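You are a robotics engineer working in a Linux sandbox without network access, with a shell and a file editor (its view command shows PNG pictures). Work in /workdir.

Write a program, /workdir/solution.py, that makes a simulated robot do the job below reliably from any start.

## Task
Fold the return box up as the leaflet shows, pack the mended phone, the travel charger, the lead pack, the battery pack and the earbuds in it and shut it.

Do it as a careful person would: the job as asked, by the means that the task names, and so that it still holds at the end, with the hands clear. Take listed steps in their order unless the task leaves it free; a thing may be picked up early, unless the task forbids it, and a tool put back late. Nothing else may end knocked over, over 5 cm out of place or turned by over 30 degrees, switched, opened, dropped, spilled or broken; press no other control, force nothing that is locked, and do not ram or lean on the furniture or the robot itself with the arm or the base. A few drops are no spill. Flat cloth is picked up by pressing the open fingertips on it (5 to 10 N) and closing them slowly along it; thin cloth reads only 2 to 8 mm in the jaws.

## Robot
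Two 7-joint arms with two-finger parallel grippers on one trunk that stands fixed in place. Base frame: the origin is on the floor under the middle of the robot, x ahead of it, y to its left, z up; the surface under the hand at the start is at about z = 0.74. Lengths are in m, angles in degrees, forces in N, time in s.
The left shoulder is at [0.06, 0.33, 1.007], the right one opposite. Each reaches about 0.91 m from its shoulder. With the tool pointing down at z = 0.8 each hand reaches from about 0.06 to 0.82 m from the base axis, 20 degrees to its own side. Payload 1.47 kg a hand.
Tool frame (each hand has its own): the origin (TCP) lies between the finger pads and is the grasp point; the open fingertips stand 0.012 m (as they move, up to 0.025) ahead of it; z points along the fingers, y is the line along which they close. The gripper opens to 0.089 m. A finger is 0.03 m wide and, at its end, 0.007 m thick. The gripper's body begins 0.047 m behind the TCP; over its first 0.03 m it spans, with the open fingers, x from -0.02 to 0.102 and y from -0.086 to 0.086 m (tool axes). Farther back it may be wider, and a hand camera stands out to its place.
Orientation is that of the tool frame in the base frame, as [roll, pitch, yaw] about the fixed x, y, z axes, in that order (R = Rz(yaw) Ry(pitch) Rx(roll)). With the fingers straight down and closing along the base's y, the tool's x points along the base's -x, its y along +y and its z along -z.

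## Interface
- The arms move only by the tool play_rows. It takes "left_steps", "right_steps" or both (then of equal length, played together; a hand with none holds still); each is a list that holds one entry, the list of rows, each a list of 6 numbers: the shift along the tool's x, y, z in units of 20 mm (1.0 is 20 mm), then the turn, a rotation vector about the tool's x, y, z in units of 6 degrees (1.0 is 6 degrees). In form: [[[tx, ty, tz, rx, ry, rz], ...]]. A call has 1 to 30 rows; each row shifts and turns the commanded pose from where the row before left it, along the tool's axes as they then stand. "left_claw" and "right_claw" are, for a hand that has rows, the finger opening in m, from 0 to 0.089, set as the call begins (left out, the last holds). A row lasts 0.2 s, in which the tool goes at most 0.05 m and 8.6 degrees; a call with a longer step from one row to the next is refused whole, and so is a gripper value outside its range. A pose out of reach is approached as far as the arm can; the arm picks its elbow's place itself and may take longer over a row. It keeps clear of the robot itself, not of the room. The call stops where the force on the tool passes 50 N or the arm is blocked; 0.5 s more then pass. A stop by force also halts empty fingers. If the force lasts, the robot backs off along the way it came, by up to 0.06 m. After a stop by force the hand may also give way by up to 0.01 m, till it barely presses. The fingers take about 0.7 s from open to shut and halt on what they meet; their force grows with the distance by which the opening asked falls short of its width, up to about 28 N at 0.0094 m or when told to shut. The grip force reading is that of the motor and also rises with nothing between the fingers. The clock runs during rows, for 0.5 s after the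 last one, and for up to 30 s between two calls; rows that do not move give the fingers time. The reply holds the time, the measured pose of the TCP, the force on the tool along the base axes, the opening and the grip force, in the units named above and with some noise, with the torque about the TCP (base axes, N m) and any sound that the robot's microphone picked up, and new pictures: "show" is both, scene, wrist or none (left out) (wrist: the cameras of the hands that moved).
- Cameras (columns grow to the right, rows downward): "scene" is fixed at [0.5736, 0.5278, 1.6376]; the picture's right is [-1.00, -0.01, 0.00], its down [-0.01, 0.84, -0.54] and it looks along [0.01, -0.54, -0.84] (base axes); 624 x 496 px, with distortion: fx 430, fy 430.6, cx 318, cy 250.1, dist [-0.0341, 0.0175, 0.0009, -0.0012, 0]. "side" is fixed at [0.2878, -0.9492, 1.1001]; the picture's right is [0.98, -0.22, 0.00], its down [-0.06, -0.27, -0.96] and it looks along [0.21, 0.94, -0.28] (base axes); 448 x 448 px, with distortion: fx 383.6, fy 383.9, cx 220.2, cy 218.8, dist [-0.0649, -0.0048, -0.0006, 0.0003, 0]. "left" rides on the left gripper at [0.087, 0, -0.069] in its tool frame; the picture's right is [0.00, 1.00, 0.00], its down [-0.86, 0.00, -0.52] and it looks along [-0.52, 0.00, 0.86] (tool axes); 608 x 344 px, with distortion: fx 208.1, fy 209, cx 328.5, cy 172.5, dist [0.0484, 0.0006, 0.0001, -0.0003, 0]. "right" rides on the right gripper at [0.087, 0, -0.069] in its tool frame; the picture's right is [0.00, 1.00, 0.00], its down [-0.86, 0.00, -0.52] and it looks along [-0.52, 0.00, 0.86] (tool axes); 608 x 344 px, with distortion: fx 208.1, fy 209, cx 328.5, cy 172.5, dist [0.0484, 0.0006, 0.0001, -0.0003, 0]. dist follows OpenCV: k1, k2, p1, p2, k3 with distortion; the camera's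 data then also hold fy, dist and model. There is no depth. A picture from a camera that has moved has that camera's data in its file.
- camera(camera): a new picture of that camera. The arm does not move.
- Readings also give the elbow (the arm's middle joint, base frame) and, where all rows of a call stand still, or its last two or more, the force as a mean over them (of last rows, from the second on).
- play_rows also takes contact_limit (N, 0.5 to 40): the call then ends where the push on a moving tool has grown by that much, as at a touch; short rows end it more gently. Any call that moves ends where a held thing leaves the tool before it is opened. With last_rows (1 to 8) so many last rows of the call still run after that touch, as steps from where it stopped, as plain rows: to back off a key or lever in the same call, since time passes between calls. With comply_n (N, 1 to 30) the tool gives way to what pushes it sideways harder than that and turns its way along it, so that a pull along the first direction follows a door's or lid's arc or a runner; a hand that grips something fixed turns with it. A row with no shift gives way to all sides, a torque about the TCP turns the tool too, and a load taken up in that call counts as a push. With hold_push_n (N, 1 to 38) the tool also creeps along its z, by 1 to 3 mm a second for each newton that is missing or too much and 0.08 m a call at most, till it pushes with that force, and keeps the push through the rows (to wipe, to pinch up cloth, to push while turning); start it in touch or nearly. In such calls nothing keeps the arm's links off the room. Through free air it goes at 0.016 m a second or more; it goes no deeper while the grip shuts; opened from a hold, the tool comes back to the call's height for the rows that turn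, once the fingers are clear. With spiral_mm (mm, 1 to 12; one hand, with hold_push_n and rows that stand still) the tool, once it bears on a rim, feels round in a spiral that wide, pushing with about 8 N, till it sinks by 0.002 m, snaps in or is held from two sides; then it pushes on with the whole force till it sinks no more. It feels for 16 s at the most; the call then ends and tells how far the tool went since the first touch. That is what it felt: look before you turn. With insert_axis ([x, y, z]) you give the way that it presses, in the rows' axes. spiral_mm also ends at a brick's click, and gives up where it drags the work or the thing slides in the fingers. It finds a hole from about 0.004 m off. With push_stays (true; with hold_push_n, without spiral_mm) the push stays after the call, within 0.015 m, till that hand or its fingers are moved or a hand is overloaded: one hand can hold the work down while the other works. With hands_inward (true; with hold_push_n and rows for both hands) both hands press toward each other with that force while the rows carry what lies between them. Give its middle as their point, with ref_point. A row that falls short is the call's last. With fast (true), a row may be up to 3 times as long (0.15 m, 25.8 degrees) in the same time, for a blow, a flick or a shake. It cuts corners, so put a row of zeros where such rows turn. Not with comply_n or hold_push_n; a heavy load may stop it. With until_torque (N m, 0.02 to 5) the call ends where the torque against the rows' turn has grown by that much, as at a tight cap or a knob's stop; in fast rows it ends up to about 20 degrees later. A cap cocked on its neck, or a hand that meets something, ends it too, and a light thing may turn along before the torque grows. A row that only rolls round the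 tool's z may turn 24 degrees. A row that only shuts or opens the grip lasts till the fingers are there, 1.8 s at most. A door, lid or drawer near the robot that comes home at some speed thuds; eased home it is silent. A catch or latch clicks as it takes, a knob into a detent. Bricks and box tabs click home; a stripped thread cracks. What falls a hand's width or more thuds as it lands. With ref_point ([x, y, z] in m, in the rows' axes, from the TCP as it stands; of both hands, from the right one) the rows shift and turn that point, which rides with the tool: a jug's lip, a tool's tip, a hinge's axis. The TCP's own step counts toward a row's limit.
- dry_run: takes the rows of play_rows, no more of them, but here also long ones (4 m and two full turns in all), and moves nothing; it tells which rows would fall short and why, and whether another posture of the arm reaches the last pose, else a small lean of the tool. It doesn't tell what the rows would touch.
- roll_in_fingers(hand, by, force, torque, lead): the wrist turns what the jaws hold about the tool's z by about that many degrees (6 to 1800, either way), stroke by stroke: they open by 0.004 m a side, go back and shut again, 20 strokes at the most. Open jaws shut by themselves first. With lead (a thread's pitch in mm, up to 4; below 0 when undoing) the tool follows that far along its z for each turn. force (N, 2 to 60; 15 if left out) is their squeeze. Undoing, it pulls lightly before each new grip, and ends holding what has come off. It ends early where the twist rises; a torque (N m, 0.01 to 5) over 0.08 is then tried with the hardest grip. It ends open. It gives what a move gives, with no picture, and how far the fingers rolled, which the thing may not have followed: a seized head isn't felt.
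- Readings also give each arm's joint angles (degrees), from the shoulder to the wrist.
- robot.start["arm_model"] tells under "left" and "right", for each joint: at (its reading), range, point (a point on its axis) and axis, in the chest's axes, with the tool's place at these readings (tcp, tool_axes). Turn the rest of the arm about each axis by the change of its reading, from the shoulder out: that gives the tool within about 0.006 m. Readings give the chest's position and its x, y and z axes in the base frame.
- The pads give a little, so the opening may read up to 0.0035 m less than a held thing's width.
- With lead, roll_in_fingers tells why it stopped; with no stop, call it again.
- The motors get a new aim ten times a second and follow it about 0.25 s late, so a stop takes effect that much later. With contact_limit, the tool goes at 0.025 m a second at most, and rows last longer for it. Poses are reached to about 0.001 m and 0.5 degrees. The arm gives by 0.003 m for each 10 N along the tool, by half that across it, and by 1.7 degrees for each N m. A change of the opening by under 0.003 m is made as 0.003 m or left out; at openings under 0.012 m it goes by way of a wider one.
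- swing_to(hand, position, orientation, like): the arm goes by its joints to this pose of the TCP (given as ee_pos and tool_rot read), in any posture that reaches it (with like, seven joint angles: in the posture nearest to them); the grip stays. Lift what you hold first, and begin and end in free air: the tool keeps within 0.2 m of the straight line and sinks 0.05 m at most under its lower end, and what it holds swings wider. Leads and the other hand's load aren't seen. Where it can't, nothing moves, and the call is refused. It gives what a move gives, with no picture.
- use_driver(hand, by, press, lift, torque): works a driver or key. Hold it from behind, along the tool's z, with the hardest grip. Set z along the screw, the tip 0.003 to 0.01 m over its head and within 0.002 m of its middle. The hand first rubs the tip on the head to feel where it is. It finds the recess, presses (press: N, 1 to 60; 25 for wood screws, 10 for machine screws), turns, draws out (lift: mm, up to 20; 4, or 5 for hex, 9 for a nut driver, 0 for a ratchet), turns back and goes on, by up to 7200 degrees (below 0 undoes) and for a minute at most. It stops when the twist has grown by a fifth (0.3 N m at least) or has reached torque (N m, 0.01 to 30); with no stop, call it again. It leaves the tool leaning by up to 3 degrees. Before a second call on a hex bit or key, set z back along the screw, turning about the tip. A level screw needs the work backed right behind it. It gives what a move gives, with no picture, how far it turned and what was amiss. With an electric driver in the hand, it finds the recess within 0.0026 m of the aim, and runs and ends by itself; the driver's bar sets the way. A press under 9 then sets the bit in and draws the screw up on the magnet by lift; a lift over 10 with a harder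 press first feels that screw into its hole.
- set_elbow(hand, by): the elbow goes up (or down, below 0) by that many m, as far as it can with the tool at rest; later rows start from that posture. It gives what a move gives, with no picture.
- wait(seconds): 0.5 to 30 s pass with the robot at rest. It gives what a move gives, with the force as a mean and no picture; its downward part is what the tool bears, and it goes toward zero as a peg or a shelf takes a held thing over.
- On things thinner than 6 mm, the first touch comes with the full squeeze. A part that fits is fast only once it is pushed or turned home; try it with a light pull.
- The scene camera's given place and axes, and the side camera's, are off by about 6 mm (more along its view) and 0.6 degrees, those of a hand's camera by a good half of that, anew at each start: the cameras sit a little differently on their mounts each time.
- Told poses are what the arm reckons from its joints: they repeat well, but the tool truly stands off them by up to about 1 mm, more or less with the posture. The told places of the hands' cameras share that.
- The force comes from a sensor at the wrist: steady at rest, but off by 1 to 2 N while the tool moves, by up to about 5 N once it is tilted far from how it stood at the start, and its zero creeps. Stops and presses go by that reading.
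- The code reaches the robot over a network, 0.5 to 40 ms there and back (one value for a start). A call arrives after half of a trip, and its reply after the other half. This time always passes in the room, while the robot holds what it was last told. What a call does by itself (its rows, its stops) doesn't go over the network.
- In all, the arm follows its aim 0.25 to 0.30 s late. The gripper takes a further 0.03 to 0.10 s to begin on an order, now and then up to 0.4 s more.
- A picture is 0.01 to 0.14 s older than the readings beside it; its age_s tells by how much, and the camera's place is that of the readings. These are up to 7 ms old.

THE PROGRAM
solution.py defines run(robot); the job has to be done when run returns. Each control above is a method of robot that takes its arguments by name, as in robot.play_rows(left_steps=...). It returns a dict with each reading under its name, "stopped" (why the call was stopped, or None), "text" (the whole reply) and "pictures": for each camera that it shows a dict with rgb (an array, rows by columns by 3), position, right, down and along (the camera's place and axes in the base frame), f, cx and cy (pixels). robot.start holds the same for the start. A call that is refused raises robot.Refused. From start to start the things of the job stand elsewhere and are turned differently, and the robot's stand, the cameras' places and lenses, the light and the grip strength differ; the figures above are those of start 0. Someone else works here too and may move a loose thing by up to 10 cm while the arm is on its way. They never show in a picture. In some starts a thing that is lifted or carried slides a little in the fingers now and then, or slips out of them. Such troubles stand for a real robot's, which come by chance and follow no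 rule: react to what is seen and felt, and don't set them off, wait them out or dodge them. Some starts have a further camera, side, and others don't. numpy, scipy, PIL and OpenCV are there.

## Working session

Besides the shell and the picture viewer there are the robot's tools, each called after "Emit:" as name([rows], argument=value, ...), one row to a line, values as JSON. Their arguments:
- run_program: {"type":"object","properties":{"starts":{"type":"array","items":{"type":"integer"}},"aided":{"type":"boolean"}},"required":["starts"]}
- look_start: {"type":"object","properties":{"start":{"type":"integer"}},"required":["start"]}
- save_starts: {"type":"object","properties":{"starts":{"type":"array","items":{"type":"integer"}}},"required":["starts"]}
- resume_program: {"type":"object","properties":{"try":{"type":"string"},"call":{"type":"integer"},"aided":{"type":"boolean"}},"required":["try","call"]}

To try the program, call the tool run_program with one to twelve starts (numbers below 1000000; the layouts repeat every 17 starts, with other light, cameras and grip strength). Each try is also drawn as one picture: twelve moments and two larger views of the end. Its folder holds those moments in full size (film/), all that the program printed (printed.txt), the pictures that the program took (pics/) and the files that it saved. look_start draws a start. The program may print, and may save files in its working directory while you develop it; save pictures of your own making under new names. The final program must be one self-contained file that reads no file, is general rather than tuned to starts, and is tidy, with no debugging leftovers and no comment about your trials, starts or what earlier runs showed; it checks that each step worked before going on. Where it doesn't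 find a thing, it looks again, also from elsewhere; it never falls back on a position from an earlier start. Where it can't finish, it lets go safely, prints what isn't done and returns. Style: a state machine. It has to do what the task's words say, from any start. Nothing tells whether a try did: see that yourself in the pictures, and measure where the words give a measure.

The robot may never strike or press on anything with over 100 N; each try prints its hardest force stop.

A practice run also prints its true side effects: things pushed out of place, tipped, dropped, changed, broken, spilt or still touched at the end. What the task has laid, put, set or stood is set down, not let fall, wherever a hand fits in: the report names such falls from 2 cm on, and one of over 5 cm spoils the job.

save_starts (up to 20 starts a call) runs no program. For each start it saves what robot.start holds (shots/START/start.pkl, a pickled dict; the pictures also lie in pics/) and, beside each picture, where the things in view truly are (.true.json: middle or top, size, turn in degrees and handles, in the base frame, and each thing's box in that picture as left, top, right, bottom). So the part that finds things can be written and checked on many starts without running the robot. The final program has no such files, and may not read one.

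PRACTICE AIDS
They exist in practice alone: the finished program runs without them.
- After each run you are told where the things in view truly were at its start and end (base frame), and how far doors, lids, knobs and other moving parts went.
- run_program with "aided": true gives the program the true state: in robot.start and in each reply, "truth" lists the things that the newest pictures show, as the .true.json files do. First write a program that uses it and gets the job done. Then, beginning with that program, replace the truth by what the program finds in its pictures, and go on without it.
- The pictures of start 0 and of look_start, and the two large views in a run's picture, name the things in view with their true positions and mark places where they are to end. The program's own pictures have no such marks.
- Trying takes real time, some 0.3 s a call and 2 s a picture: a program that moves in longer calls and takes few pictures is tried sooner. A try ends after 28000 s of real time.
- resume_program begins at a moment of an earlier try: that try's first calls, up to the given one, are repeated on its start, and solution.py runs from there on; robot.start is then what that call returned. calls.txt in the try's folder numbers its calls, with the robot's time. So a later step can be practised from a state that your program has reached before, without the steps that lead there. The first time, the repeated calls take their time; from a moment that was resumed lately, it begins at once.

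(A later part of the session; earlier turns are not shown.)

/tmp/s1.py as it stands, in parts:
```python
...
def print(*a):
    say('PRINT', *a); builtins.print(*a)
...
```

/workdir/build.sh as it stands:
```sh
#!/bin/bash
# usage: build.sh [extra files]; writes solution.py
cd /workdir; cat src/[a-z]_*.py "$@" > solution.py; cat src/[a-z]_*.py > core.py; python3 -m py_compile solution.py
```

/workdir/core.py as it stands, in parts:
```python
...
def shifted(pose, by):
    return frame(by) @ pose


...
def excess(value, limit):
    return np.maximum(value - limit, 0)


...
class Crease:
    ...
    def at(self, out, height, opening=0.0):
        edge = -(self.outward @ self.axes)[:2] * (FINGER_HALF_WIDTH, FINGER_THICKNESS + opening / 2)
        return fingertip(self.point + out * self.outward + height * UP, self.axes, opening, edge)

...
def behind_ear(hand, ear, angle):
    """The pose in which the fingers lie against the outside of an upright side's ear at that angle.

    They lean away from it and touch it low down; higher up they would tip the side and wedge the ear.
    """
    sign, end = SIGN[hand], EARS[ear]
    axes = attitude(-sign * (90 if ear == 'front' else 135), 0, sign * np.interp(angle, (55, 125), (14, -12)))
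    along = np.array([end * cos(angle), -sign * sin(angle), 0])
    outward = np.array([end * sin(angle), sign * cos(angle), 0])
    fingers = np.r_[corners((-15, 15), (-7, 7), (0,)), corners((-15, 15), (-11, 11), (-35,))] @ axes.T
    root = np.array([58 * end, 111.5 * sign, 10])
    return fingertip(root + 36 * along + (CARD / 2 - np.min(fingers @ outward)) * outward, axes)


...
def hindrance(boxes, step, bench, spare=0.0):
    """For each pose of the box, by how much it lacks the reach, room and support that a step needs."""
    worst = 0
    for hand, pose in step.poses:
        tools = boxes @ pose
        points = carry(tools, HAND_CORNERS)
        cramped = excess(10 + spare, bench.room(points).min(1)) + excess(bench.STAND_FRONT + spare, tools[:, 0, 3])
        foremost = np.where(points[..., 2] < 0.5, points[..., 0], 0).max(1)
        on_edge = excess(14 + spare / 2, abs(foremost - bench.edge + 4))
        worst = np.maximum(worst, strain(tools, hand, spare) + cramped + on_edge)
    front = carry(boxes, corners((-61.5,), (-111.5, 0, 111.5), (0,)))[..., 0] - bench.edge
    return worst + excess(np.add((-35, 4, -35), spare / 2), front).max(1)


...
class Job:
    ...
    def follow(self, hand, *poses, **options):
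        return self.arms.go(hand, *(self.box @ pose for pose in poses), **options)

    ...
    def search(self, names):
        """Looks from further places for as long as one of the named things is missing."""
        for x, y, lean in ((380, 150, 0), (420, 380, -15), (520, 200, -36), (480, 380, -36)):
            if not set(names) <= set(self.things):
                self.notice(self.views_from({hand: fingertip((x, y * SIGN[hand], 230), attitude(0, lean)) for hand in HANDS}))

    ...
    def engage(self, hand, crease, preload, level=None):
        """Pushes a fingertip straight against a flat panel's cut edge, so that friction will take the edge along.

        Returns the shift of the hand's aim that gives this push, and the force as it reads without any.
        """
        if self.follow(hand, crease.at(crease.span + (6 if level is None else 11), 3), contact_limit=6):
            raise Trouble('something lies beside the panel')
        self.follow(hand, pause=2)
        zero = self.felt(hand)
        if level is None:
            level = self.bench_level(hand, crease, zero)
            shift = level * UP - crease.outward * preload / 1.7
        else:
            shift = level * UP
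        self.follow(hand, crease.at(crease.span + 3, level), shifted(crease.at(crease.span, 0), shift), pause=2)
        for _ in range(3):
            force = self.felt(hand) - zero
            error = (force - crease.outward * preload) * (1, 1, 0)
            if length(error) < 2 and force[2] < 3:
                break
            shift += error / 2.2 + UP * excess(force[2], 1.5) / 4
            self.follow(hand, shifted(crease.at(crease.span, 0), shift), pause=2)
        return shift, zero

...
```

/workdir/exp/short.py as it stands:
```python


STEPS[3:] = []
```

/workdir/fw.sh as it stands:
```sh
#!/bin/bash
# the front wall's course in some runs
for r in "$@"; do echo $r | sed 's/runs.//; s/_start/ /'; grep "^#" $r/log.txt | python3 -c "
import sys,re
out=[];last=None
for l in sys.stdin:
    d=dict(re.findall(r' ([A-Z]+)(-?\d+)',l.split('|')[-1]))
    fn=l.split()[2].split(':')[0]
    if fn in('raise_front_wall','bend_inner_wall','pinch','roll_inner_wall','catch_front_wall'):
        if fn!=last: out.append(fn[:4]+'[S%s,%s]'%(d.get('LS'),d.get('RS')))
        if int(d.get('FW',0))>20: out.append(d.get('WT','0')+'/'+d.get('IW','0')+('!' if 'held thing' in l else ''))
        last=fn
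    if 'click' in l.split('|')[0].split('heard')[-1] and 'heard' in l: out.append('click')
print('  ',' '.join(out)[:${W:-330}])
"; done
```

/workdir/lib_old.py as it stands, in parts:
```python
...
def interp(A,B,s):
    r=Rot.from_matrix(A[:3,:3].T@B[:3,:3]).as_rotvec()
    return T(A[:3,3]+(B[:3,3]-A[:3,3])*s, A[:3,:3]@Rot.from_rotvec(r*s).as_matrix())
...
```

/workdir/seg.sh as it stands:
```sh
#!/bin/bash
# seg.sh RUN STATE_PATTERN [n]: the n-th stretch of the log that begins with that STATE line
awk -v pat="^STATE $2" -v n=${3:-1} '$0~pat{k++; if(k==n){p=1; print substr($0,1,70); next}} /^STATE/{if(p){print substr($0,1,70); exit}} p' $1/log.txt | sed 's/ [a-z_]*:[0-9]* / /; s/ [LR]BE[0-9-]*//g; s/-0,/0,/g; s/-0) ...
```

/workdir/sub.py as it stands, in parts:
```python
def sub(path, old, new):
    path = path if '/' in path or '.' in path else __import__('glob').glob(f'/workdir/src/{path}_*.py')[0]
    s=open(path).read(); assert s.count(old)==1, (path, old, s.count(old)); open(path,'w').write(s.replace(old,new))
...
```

```bash
cd /workdir && W=230 ./seg.sh runs/063_start132 "SIDE left" 1 | tail -22; echo; W=230 ./seg.sh runs/063_start131 "SIDE right" 1 | tail -16
```

```text
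#30 39s L(-16,174,0.0) F(-2,13,5) |  B(432,3,-11)
#31 40s L(-16,174,0.0) F(0,11,4) |  B(432,3,-11)
#32 41s L(-16,174,0.0) F(2,12,1) |  B(432,3,-11)
#33 43s L(-16,166,25.6) F(-1,14,4) | LS33 B(432,3,-10)
#34 44s L(-16,180,2.3) F(0,0,0) | LS11 B(432,3,-10)
#35 47s L(-15,132,37.9) F(1,3,0) | LS85 B(432,3,-10)
#36 49s L(-15,96,22.7) F(-6,10,15) | LS147 LFE-27 B(432,3,-10)
#37 60s L(-15,93,18.9) F(-2,6,5) R(20,-62,2.7) F(-3,-5,27) | LS154 LFE-57 B(432,3,-10)
#38 62s L(-15,147,74.8) F(0,0,0) | LS91 LFE-30 B(432,3,-10)
#39 62s L(-15,147,74.7) F(0,0,0) | LS91 LFE-30 B(432,3,-10)
#40 67s L(39,80,10.3) F(1,0,0) | LS89 LFE-30 B(432,3,-10)
#41 72s L(39,80,10.3) F(0,0,0) R(20,-62,2.7) F(-2,-5,27) | LS88 LFE-30 B(432,3,-10)
#42 74s L(86,83,75.8) F(0,0,0) | LS86 B(432,3,-10)
#43 74s L(86,83,75.5) F(0,0,0) | LS86 B(432,3,-10)
#44 79s L(-38,79,10.4) F(-8,0,2) | LS92 LFE94 B(453,3,-21)
#45 84s L(-37,79,10.4) F(-8,0,2) R(26,-60,2.8) F(5,-1,27) | LS92 LFE94 B(453,3,-21)
#46 86s L(-83,82,75.3) F(0,0,0) | LS92 LFE53 B(453,3,-21)
#47 87s L(-84,82,165.1) F(0,0,0) R(17,-63,147.5) F(0,0,0) | LS92 LFE53 B(449,2,-21)
#48 90s L(50,120,190.4) F(0,0,0) R(50,-119,190.6) F(0,0,-1) | LS92 LFE53 B(449,2,-21)
  locate left side err [-0.  -0.9 -0.1] {} 
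  things {'mend': '1,0', 'trav': '2,1', 'earb': '1,0', 'lead': '2,0', 'batt': '1,0'}
STATE PARK right side call 50 90s [448.7   1.2 -21.1] -> [448.7   1.2 

#73 128s R(-16,-97,23.1) F(-6,-10,15) | LS90 LFE88 RFE-26 RS147 B(424,-21,16)
#74 138s L(20,62,2.3) F(-3,6,29) R(-15,-94,19.2) F(-2,-5,5) | LS90 LFE88 RFE-58 RS154 B(424,-21,16)
#75 140s R(-16,-148,75.6) F(0,0,0) | LS90 LFE88 RFE-31 RS92 B(424,-21,16)
#76 141s R(-15,-148,75.5) F(0,0,0) | LS90 LFE88 RFE-31 RS92 B(424,-21,16)
#77 146s R(38,-81,10.5) F(0,1,1) | LS90 LFE88 RFE-31 RS88 B(425,-21,16)
#78 150s L(20,62,2.5) F(-3,5,29) R(38,-81,10.3) F(0,1,1) | LS90 LFE88 RFE-31 RS88 B(425,-21,16)
#79 152s R(86,-84,74.9) F(0,0,0) | LS90 LFE88 RS86 B(425,-21,16)
#80 153s R(86,-84,75.0) F(0,0,0) | LS90 LFE88 RS86 B(425,-21,16)
#81 158s R(-34,-80,10.0) F(-1,1,1) | LS90 LFE88 RFE128 RS89 B(433,-21,20)
#82 163s L(23,60,2.4) F(2,3,28) R(-34,-80,10.1) F(-1,1,1) | LS90 LFE88 RFE128 RS88 B(433,-21,20)
#83 164s R(-83,-83,75.0) F(0,0,0) | LS90 LFE88 RFE73 RS88 B(433,-21,20)
#84 166s L(16,64,149.9) F(0,0,0) R(-83,-83,164.6) F(0,-1,0) | LS90 LFE88 RFE73 RS88 B(430,-20,20)
#85 170s L(50,120,190.5) F(-1,1,0) R(51,-120,190.2) F(-1,2,0) | LS90 LFE88 RFE73 RS88 B(430,-20,20)
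  locate right side err [ 0.6  2.  -0.1] {} 
  things {'mend': '1,1', 'trav': '1,1', 'earb': '4,2', 'lead': '2,1', 'batt': '3,0'}
STATE SLIDE front wall call 87 170s [429.9 -17.9  19.9] -> [393.  20. 
```

```bash
cd /workdir && cp -r src src_bak_063 && python3 - <<'E'
from sub import *
sub('f', """    They lean away from it and touch it low down; higher up they would tip the side and wedge the ear.
    \"\"\"""", """    They lean away from it and touch it low down; higher up they would tip the side and wedge the ear.
    Halfway they rise, which lifts its corner over the slot in the floor.
    \"\"\"""")
sub('f', "root = np.array([58 * end, 111.5 * sign, 10])", "root = np.array([58 * end, 111.5 * sign, np.interp(angle, (45, 105, 145), (10, 19, 10))])")
sub('h', "self.follow(hand, crease.at(crease.span + 3, level), shifted(crease.at(crease.span, 0), shift), pause=2)",
 "self.follow(hand, crease.at(crease.span + 3, level), shifted(crease.at(crease.span, 0), shift), step=4, pause=2)")
sub('g', "on_edge = excess(14 + spare / 2, abs(foremost - bench.edge + 4))", "on_edge = excess(17 + spare / 2, abs(foremost - bench.edge + 1))")
E
./build.sh dbg.py exp/short.py; cat sub.py
```

```text
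def sub(path, old, new):
    path = path if '/' in path or '.' in path else __import__('glob').glob(f'/workdir/src/{path}_*.py')[0]
    s=open(path).read(); assert s.count(old)==1, (path, old, s.count(old)); open(path,'w').write(s.replace(old,new))
def between(path, a, b, new):
    path = __import__('glob').glob(f'/workdir/src/{path}_*.py')[0]
    s=open(path).read(); assert s.count(a)==1, (a, s.count(a)); i=s.index(a); j=s.index(b, i+1); open(path,'w').write(s[:i]+new+s[j:])
```

Emit:
run_program(starts=[132,131,127,122], aided=true)

```text
start 132: the program ran to its end; ended at 235 s after 127 calls; force stops 0; side effects: none; picture: runs/064_start132/film.png
truly, at the start (base frame, m): return box middle [0.431, 0.002, 0.741], turned -101.0 degrees; mended phone middle [0.443, 0.259, 0.748], turned 40.0 degrees; return box inside top [0.432, 0.002, 0.743], turned -101.0 degrees; travel charger middle [0.646, 0.231, 0.751], turned 168.0 degrees; lead pack middle [0.543, -0.28, 0.75], turned -176.0 degrees; battery pack middle [0.404, -0.321, 0.748], turned -42.0 degrees; earbuds middle [0.478, -0.21, 0.751], turned -35.0 degrees; return box left side middle [0.456, 0.135, 0.741], turned to 0.0 degrees (shut 90.0, open 0.0); return box left back ear middle [0.539, 0.119, 0.741], turned to 0.0 degrees (shut 90.0, open 0.0); return box left front ear middle [0.37, 0.151, 0.741], turned to -0.0 degrees (shut 90.0, open 0.0); return box right back ear middle [0.489, -0.146, 0.741], turned to 0.0 degrees (shut 90.0, open 0.0); return box back wall middle [0.514, -0.014, 0.741], turned to -0.0 degrees (shut 90.0, open 0.0); return box front wall middle [0.347, 0.018, 0.741], turned to -0.0 degrees (shut 90.0, open 0.0); return box wall top middle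 [0.32, 0.023, 0.741], turned to -0.0 degrees (shut 90.0, open 0.0); return box leaflet middle [0.707, -0.404, 0.873], turned -94.0 degrees; return box right side middle [0.406, -0.131, 0.741], turned to 0.0 degrees (shut 90.0, open 0.0)
truly, at the end (base frame, m): return box middle [0.433, 0.005, 0.742], turned -101.0 degrees; mended phone middle [0.443, 0.259, 0.748], turned 40.0 degrees; return box inside top [0.435, 0.005, 0.743], turned -101.0 degrees; travel charger middle [0.646, 0.231, 0.751], turned 168.0 degrees; lead pack middle [0.543, -0.28, 0.75], turned -176.0 degrees; battery pack middle [0.404, -0.321, 0.748], turned -42.0 degrees; earbuds middle [0.478, -0.21, 0.751], turned -35.0 degrees; shallow cell frame middle [0.403, 0.425, 0.746], turned -90.0 degrees; power bank lid middle [0.49, 0.425, 0.751], turned -90.0 degrees; return box left side middle [0.454, 0.115, 0.765], turned to 90.3 degrees (shut 90.0, open 0.0); return box right side middle [0.412, -0.104, 0.765], turned to 90.3 degrees (shut 90.0, open 0.0); power bank sleeve middle [0.58, 0.425, 0.781], turned -90.0 degrees; return box left front ear middle [0.391, 0.097, 0.765], turned to 89.6 degrees (shut 90.0, open 0.0); return box right back ear middle [0.477, -0.09, 0.765], turned to 82.6 degrees (shut 90.0, open 0.0); return box right front ear middle [0.36, -0.064, 0.765], turned to 89.6 degrees (shut 90.0, open 0.0); return box left back ear middle [0.51, 0.077, 0.765], turned to 81.2 degrees (shut 90.0, open 0.0)
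truly, parts that move: return box left side turns from 90 (shut) to 0 (open) degrees: 0 at the start, 0 to 153.7 on the way, 90.3 at the end; return box left back ear turns from 90 (shut) to 0 (open) degrees: 0 at the start, -55.8 to 141.9 on the way, 81.2 at the end; return box left front ear turns from 90 (shut) to 0 (open) degrees: -0 at the start, -55.9 to 149.2 on the way, 89.6 at the end; return box right back ear turns from 90 (shut) to 0 (open) degrees: 0 at the start, -56.9 to 144.2 on the way, 82.6 at the end; return box back wall turns from 90 (shut) to 0 (open) degrees: -0 at the start, -0.2 to 0.2 on the way, -0.2 at the end; return box front wall turns from 90 (shut) to 0 (open) degrees: -0 at the start, -0.1 to 90.9 on the way, 89.4 at the end; return box wall top turns from 90 (shut) to 0 (open) degrees: -0 at the start, -0.6 to 98.3 on the way, 90.5 at the end; return box right side turns from 90 (shut) to 0 (open) degrees: 0 at the start, 0 to 154 on the way, 90.3 at the end

start 131: the program ran to its end; ended at 244 s after 135 calls; force stops 0; side effects: none; picture: runs/064_start131/film.png
truly, at the start (base frame, m): return box middle [0.5, -0.079, 0.741], turned -66.0 degrees; mended phone middle [0.346, 0.232, 0.748], turned -146.0 degrees; return box inside top [0.501, -0.078, 0.743], turned -66.0 degrees; travel charger middle [0.477, 0.174, 0.751], turned -47.0 degrees; lead pack middle [0.396, -0.298, 0.75], turned -71.0 degrees; battery pack middle [0.503, -0.305, 0.748], turned -90.0 degrees; earbuds middle [0.517, -0.407, 0.751], turned 116.0 degrees; return box left side middle [0.444, 0.044, 0.741], turned to 0.0 degrees (shut 90.0, open 0.0); return box left back ear middle [0.522, 0.079, 0.741], turned to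 0.0 degrees (shut 90.0, open 0.0); return box left front ear middle [0.365, 0.008, 0.741], turned to -0.0 degrees (shut 90.0, open 0.0); return box left lid wing middle [0.602, 0.103, 0.741], turned to 0.0 degrees (shut 90.0, open 0.0); return box leaflet middle [0.687, -0.455, 0.873], turned -90.0 degrees; return box back wall middle [0.578, -0.044, 0.741], turned to -0.0 degrees (shut 90.0, open 0.0); return box right front ear middle [0.476, -0.238, 0.741], turned to -0.0 degrees (shut 90.0, open 0.0); return box front wall middle [0.422, -0.114, 0.741], turned to -0.0 degrees (shut 90.0, open 0.0); return box lid middle [0.651, -0.011, 0.741], turned to -0.0 degrees (shut 90.0, open 0.0)
truly, at the end (base frame, m): return box middle [0.483, -0.059, 0.742], turned -87.0 degrees; mended phone middle [0.346, 0.232, 0.748], turned -146.0 degrees; return box inside top [0.485, -0.059, 0.743], turned -87.0 degrees; travel charger middle [0.477, 0.174, 0.751], turned -47.0 degrees; lead pack middle [0.396, -0.298, 0.75], turned -71.0 degrees; battery pack middle [0.503, -0.305, 0.748], turned -90.0 degrees; earbuds middle [0.517, -0.407, 0.751], turned 116.0 degrees; power bank lid middle [0.44, 0.375, 0.751], turned -90.0 degrees; power bank sleeve middle [0.53, 0.375, 0.781], turned -90.0 degrees; shallow cell frame middle [0.353, 0.375, 0.746], turned -90.0 degrees; return box right side middle [0.488, -0.17, 0.765], turned to 90.1 degrees (shut 90.0, open 0.0); return box right front ear middle [0.428, -0.144, 0.765], turned to 89.6 degrees (shut 90.0, open 0.0); return box wall top middle [0.424, -0.062, 0.788], turned to 91.1 degrees (shut 90.0, open 0.0); return box right back ear middle [0.549, -0.141, 0.765], turned to 81.2 degrees (shut 90.0, open 0.0); return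 box front wall middle [0.421, -0.062, 0.765], turned to 89.4 degrees (shut 90.0, open 0.0); red contact plate middle [0.438, 0.525, 0.756], turned -90.0 degrees
truly, parts that move: return box left side turns from 90 (shut) to 0 (open) degrees: 0 at the start, 0 to 153.1 on the way, 90.1 at the end; return box left back ear turns from 90 (shut) to 0 (open) degrees: 0 at the start, -53.9 to 144.1 on the way, 82.6 at the end; return box left front ear turns from 90 (shut) to 0 (open) degrees: -0 at the start, -53.9 to 152.3 on the way, 89.6 at the end; return box left lid wing turns from 90 (shut) to 0 (open) degrees: 0 at the start, 0 to 0 on the way, 0 at the end; return box back wall turns from 90 (shut) to 0 (open) degrees: -0 at the start, -0.1 to 0.2 on the way, -0.1 at the end; return box right front ear turns from 90 (shut) to 0 (open) degrees: -0 at the start, -59.1 to 149.6 on the way, 89.6 at the end; return box front wall turns from 90 (shut) to 0 (open) degrees: -0 at the start, -0.1 to 90.6 on the way, 89.4 at the end; return box lid turns from 90 (shut) to 0 (open) degrees: -0 at the start, -0.1 to -0 on the way, -0.1 at the end

start 127: the program ran to its end; ended at 284 s after 155 calls; force stops 0; side effects: none; picture: runs/064_start127/film.png
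truly, at the start (base frame, m): return box middle [0.393, 0.117, 0.741], turned -79.0 degrees; mended phone middle [0.594, 0.314, 0.748], turned -158.0 degrees; return box inside top [0.395, 0.117, 0.743], turned -79.0 degrees; travel charger middle [0.453, 0.411, 0.751], turned -110.0 degrees; lead pack middle [0.419, -0.117, 0.75], turned 152.0 degrees; battery pack middle [0.408, -0.297, 0.748], turned 31.0 degrees; earbuds middle [0.468, -0.188, 0.751], turned -9.0 degrees; return box right side middle [0.419, -0.016, 0.741], turned to 0.0 degrees (shut 90.0, open 0.0); return box leaflet middle [0.637, -0.305, 0.873], turned -90.0 degrees; return box right front ear middle [0.333, -0.032, 0.741], turned to -0.0 degrees (shut 90.0, open 0.0); return box right back ear middle [0.502, 0.001, 0.741], turned to 0.0 degrees (shut 90.0, open 0.0); return box left side middle [0.367, 0.249, 0.741], turned to 0.0 degrees (shut 90.0, open 0.0); return box left back ear middle [0.45, 0.265, 0.741], turned to 0.0 degrees (shut 90.0, open 0.0); return box left front ear middle [0.281, 0.233, 0.741], turned to -0.0 degrees (shut 90.0, open 0.0); return box right lid wing middle [0.582, 0.027, 0.741], turned to 0.0 degrees (shut 90.0, open 0.0); return box back wall middle [0.477, 0.133, 0.741], turned to -0.0 degrees (shut 90.0, open 0.0)
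truly, at the end (base frame, m): return box middle [0.418, 0.105, 0.742], turned -83.0 degrees; mended phone middle [0.619, 0.44, 0.748], turned 11.0 degrees; return box inside top [0.419, 0.105, 0.743], turned -83.0 degrees; travel charger middle [0.453, 0.411, 0.751], turned -110.0 degrees; lead pack middle [0.419, -0.117, 0.75], turned 152.0 degrees; battery pack middle [0.408, -0.297, 0.748], turned 31.0 degrees; earbuds middle [0.468, -0.188, 0.751], turned -9.0 degrees; return box left side middle [0.403, 0.215, 0.765], turned to 90.2 degrees (shut 90.0, open 0.0); return box left back ear middle [0.468, 0.197, 0.765], turned to 81.9 degrees (shut 90.0, open 0.0); return box left front ear middle [0.349, 0.179, 0.765], turned to 89.6 degrees (shut 90.0, open 0.0); return box leaflet middle [0.637, -0.305, 0.873], turned -90.0 degrees; return box wall top middle [0.359, 0.097, 0.788], turned to 91.1 degrees (shut 90.0, open 0.0); return box left lid wing middle [0.568, 0.25, 0.742], turned to 0.0 degrees (shut 90.0, open 0.0); return box inner wall middle [0.363, 0.098, 0.765], turned to 88.0 degrees (shut 90.0, open 0.0); return box front wall middle [0.356, 0.097, 0.765], turned to 89.4 degrees (shut 90.0, open 0.0); power bank sleeve middle [0.48, 0.525, 0.781], turned -90.0 degrees
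truly, parts that move: return box right side turns from 90 (shut) to 0 (open) degrees: 0 at the start, 0 to 153.2 on the way, 90.1 at the end; return box right front ear turns from 90 (shut) to 0 (open) degrees: -0 at the start, -54.1 to 150.4 on the way, 89.6 at the end; return box right back ear turns from 90 (shut) to 0 (open) degrees: 0 at the start, -54.1 to 142.4 on the way, 81.6 at the end; return box left side turns from 90 (shut) to 0 (open) degrees: 0 at the start, 0 to 155.6 on the way, 90.2 at the end; return box left back ear turns from 90 (shut) to 0 (open) degrees: 0 at the start, -61.9 to 143.6 on the way, 81.9 at the end; return box left front ear turns from 90 (shut) to 0 (open) degrees: -0 at the start, -61.9 to 151.2 on the way, 89.6 at the end; return box right lid wing turns from 90 (shut) to 0 (open) degrees: 0 at the start, 0 to 0.3 on the way, 0.3 at the end; return box back wall turns from 90 (shut) to 0 (open) degrees: -0 at the start, -0.2 to 0.2 on the way, -0.2 at the end

start 122: the program ran to its end; ended at 253 s after 140 calls; force stops 0; side effects: none; picture: runs/064_start122/film.png
truly, at the start (base frame, m): return box middle [0.49, 0.008, 0.741], turned -93.0 degrees; mended phone middle [0.486, 0.217, 0.748], turned 61.0 degrees; return box inside top [0.491, 0.008, 0.743], turned -93.0 degrees; travel charger middle [0.617, 0.27, 0.751], turned -141.0 degrees; lead pack middle [0.46, -0.296, 0.75], turned -52.0 degrees; battery pack middle [0.602, -0.211, 0.748], turned 92.0 degrees; earbuds middle [0.601, -0.31, 0.751], turned -92.0 degrees; return box left front ear middle [0.41, 0.148, 0.741], turned to -0.0 degrees (shut 90.0, open 0.0); return box left side middle [0.498, 0.143, 0.741], turned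 to 0.0 degrees (shut 90.0, open 0.0); return box left back ear middle [0.582, 0.138, 0.741], turned to 0.0 degrees (shut 90.0, open 0.0); return box front wall middle [0.405, 0.013, 0.741], turned to -0.0 degrees (shut 90.0, open 0.0); return box wall top middle [0.378, 0.014, 0.741], turned to -0.0 degrees (shut 90.0, open 0.0); return box inner wall middle [0.351, 0.016, 0.741], turned to -0.0 degrees (shut 90.0, open 0.0); return box back wall middle [0.575, 0.003, 0.741], turned to -0.0 degrees (shut 90.0, open 0.0); return box leaflet middle [0.787, -0.405, 0.873], turned -90.0 degrees; return box right side middle [0.482, -0.127, 0.741], turned to 0.0 degrees (shut 90.0, open 0.0)
truly, at the end (base frame, m): return box middle [0.494, 0.009, 0.742], turned -94.0 degrees; mended phone middle [0.72, 0.3, 0.748], turned -4.0 degrees; return box inside top [0.496, 0.009, 0.743], turned -94.0 degrees; travel charger middle [0.617, 0.27, 0.751], turned -141.0 degrees; lead pack middle [0.46, -0.296, 0.75], turned -52.0 degrees; battery pack middle [0.602, -0.211, 0.748], turned 92.0 degrees; earbuds middle [0.601, -0.31, 0.751], turned -92.0 degrees; shallow cell frame middle [0.453, 0.425, 0.746], turned -90.0 degrees; power bank lid middle [0.54, 0.425, 0.751], turned -90.0 degrees; return box left side middle [0.502, 0.12, 0.765], turned to 90.1 degrees (shut 90.0, open 0.0); return box left front ear middle [0.442, 0.095, 0.765], turned to 89.6 degrees (shut 90.0, open 0.0); return box right side middle [0.486, -0.102, 0.765], turned to 90.2 degrees (shut 90.0, open 0.0); return box right front ear middle [0.429, -0.069, 0.765], turned to 89.6 degrees (shut 90.0, open 0.0); power bank sleeve middle [0.63, 0.425, 0.781], turned -90.0 degrees; return box right back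 ear middle [0.549, -0.081, 0.765], turned to 81.5 degrees (shut 90.0, open 0.0); return box left back ear middle [0.562, 0.089, 0.765], turned to 81.5 degrees (shut 90.0, open 0.0)
truly, parts that move: return box left front ear turns from 90 (shut) to 0 (open) degrees: -0 at the start, -56.5 to 152.5 on the way, 89.6 at the end; return box left side turns from 90 (shut) to 0 (open) degrees: 0 at the start, 0 to 153.9 on the way, 90.1 at the end; return box left back ear turns from 90 (shut) to 0 (open) degrees: 0 at the start, -56.5 to 142.6 on the way, 81.5 at the end; return box front wall turns from 90 (shut) to 0 (open) degrees: -0 at the start, -0.1 to 90.8 on the way, 89.4 at the end; return box wall top turns from 90 (shut) to 0 (open) degrees: -0 at the start, -0.8 to 98.5 on the way, 90.5 at the end; return box inner wall turns from 90 (shut) to 0 (open) degrees: -0 at the start, -1.3 to 109.4 on the way, 88.6 at the end; return box back wall turns from 90 (shut) to 0 (open) degrees: -0 at the start, -0.3 to 0.2 on the way, -0.3 at the end; return box right side turns from 90 (shut) to 0 (open) degrees: 0 at the start, 0 to 153.4 on the way, 90.2 at the end
```

```bash
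cd /workdir && cat > ears.py <<'E'
import sys,re
for r in sys.argv[1:]:
    out=[]
    L=[l for l in open(r+'/log.txt') if l.startswith('#')]
    for i,l in enumerate(L):
        if ' fold_side:' in l and re.search(r' [LR]\(.* [LR]\(',l):
            d=dict(re.findall(r' ([A-Z]+)(-?\d+)',l.split('|')[-1])); b=re.search(r'B\((.*)\)',l).group(1)
            d2=dict(re.findall(r' ([A-Z]+)(-?\d+)',L[i+1].split('|')[-1]))
            s='R' if 'RS' in d and int(d['RS'])>5 and len(out)>=2 else 'L'
            e='BE' if len(out)%2==0 else 'FE'
            out.append(f"{s}{e} {d.get(s+e,'?')}>{d2.get(s+e,'?')} S{d.get(s+'S','?')}>{d2.get(s+'S','?')} ({b})")
    print(r[5:],' | '.join(out))
E
python3 ears.py runs/063_* runs/064_*; ./fw.sh runs/064_*; grep -h PRINT runs/064_*/log.txt
```

```text
063_start122 LBE 142>82 S87>86 (491,8,-3) | LFE 151>87 S87>86 (491,8,-3) | RBE 142>81 S87>85 (491,6,-4) | RFE 151>87 S86>86 (491,6,-4)
063_start127 LBE 143>82 S86>86 (394,115,12) | LFE 155>89 S86>86 (394,116,12) | RBE 142>82 S88>87 (392,115,11) | RFE 147>84 S88>86 (392,114,11)
063_start129 LBE 144>83 S85>85 (526,-111,11) | LFE 150>86 S86>86 (526,-111,11) | RBE 142>83 S84>83 (419,-40,16) | RFE 148>85 S86>85 (419,-40,16)
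063_start130 LBE 142>81 S88>86 (383,5,21) | LFE 150>87 S88>86 (384,6,20) | RBE 141>81 S89>87 (382,4,20) | RFE 148>85 S88>87 (383,4,20)
063_start131 LBE 143>82 S86>86 (503,-79,25) | LFE 153>88 S87>86 (503,-79,25) | RBE 142>81 S88>86 (425,-21,16) | RFE 128>73 S88>88 (433,-21,20)
063_start132 LBE 142>81 S88>86 (432,3,-10) | LFE 94>53 S92>92 (453,3,-21) | RBE 142>82 S88>87 (451,2,-21) | RFE 151>88 S88>87 (451,2,-21)
064_start122 LBE 142>82 S88>84 (492,8,-3) | LFE 152>87 S88>86 (492,8,-3) | RBE 142>82 S86>83 (491,7,-4) | RFE 152>87 S89>85 (491,7,-4)
064_start127 LBE 143>82 S89>86 (395,117,11) | LFE 151>87 S87>86 (395,118,11) | RBE 142>82 S88>84 (393,116,11) | RFE 150>87 S88>85 (393,116,11)
064_start131 LBE 144>83 S87>84 (502,-79,25) | LFE 152>87 S86>85 (502,-78,25) | RBE 140>81 S88>85 (482,-61,4) | RFE 149>86 S89>86 (482,-61,4)
064_start132 LBE 142>81 S87>84 (432,3,-11) | LFE 149>86 S87>85 (432,3,-11) | RBE 144>83 S87>84 (432,2,-11) | RFE 150>87 S87>85 (432,2,-11)
064 122
   rais[SNone,85] 32/23 bend[S87,87] 71/29 73/28 60/20 61/20 pinc[S87,87] 60/19 70/24 83/27 96/26! 98/27 98/36 98/45 98/56 96/62 89/73 75/96 roll[S90,90] 71/109 click
064 127
   rais[SNone,85] 48/14 bend[S90,88] 84/17 86/16 69/11 72/11 pinc[S90,89] 71/10 81/12 95/15 98/25 98/37 98/45 98/56! 98/56 97/62 85/79 74/97 roll[S90,90] 71/109 click
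064 131
   rais[SNone,86] 37/20 bend[S90,88] 78/24 80/22 62/16 64/16 pinc[S90,88] 63/16 75/19 88/21 97/25 98/36 98/45 98/53 97/62 85/80 76/93 roll[S90,90] 70/110 click
064 132
   rais[SNone,85] 30/26 bend[S85,85] 62/37 65/37 53/26 54/26 pinc[S86,86] 52/25 63/31 76/35 91/35 97/38 98/46 98/53 97/62 87/76 76/93 roll[S90,90] 71/109 click
```

```bash
cd /workdir && python3 - <<'E'
from sub import *
sub('f', "    root = np.array([58 * end, 111.5 * sign, np.interp(angle, (45, 105, 145), (10, 19, 10))])",
"    height = np.interp(angle, (45, 105, 135), (10, 18, 10)) if ear == 'front' else 10\n    root = np.array([58 * end, 111.5 * sign, height])")
sub('f', "Halfway they rise, which lifts its corner over the slot in the floor.", "Halfway they rise, which lifts a front ear's corner over the slot in the floor.")
E
./build.sh dbg.py
```

```text
(no output)
```

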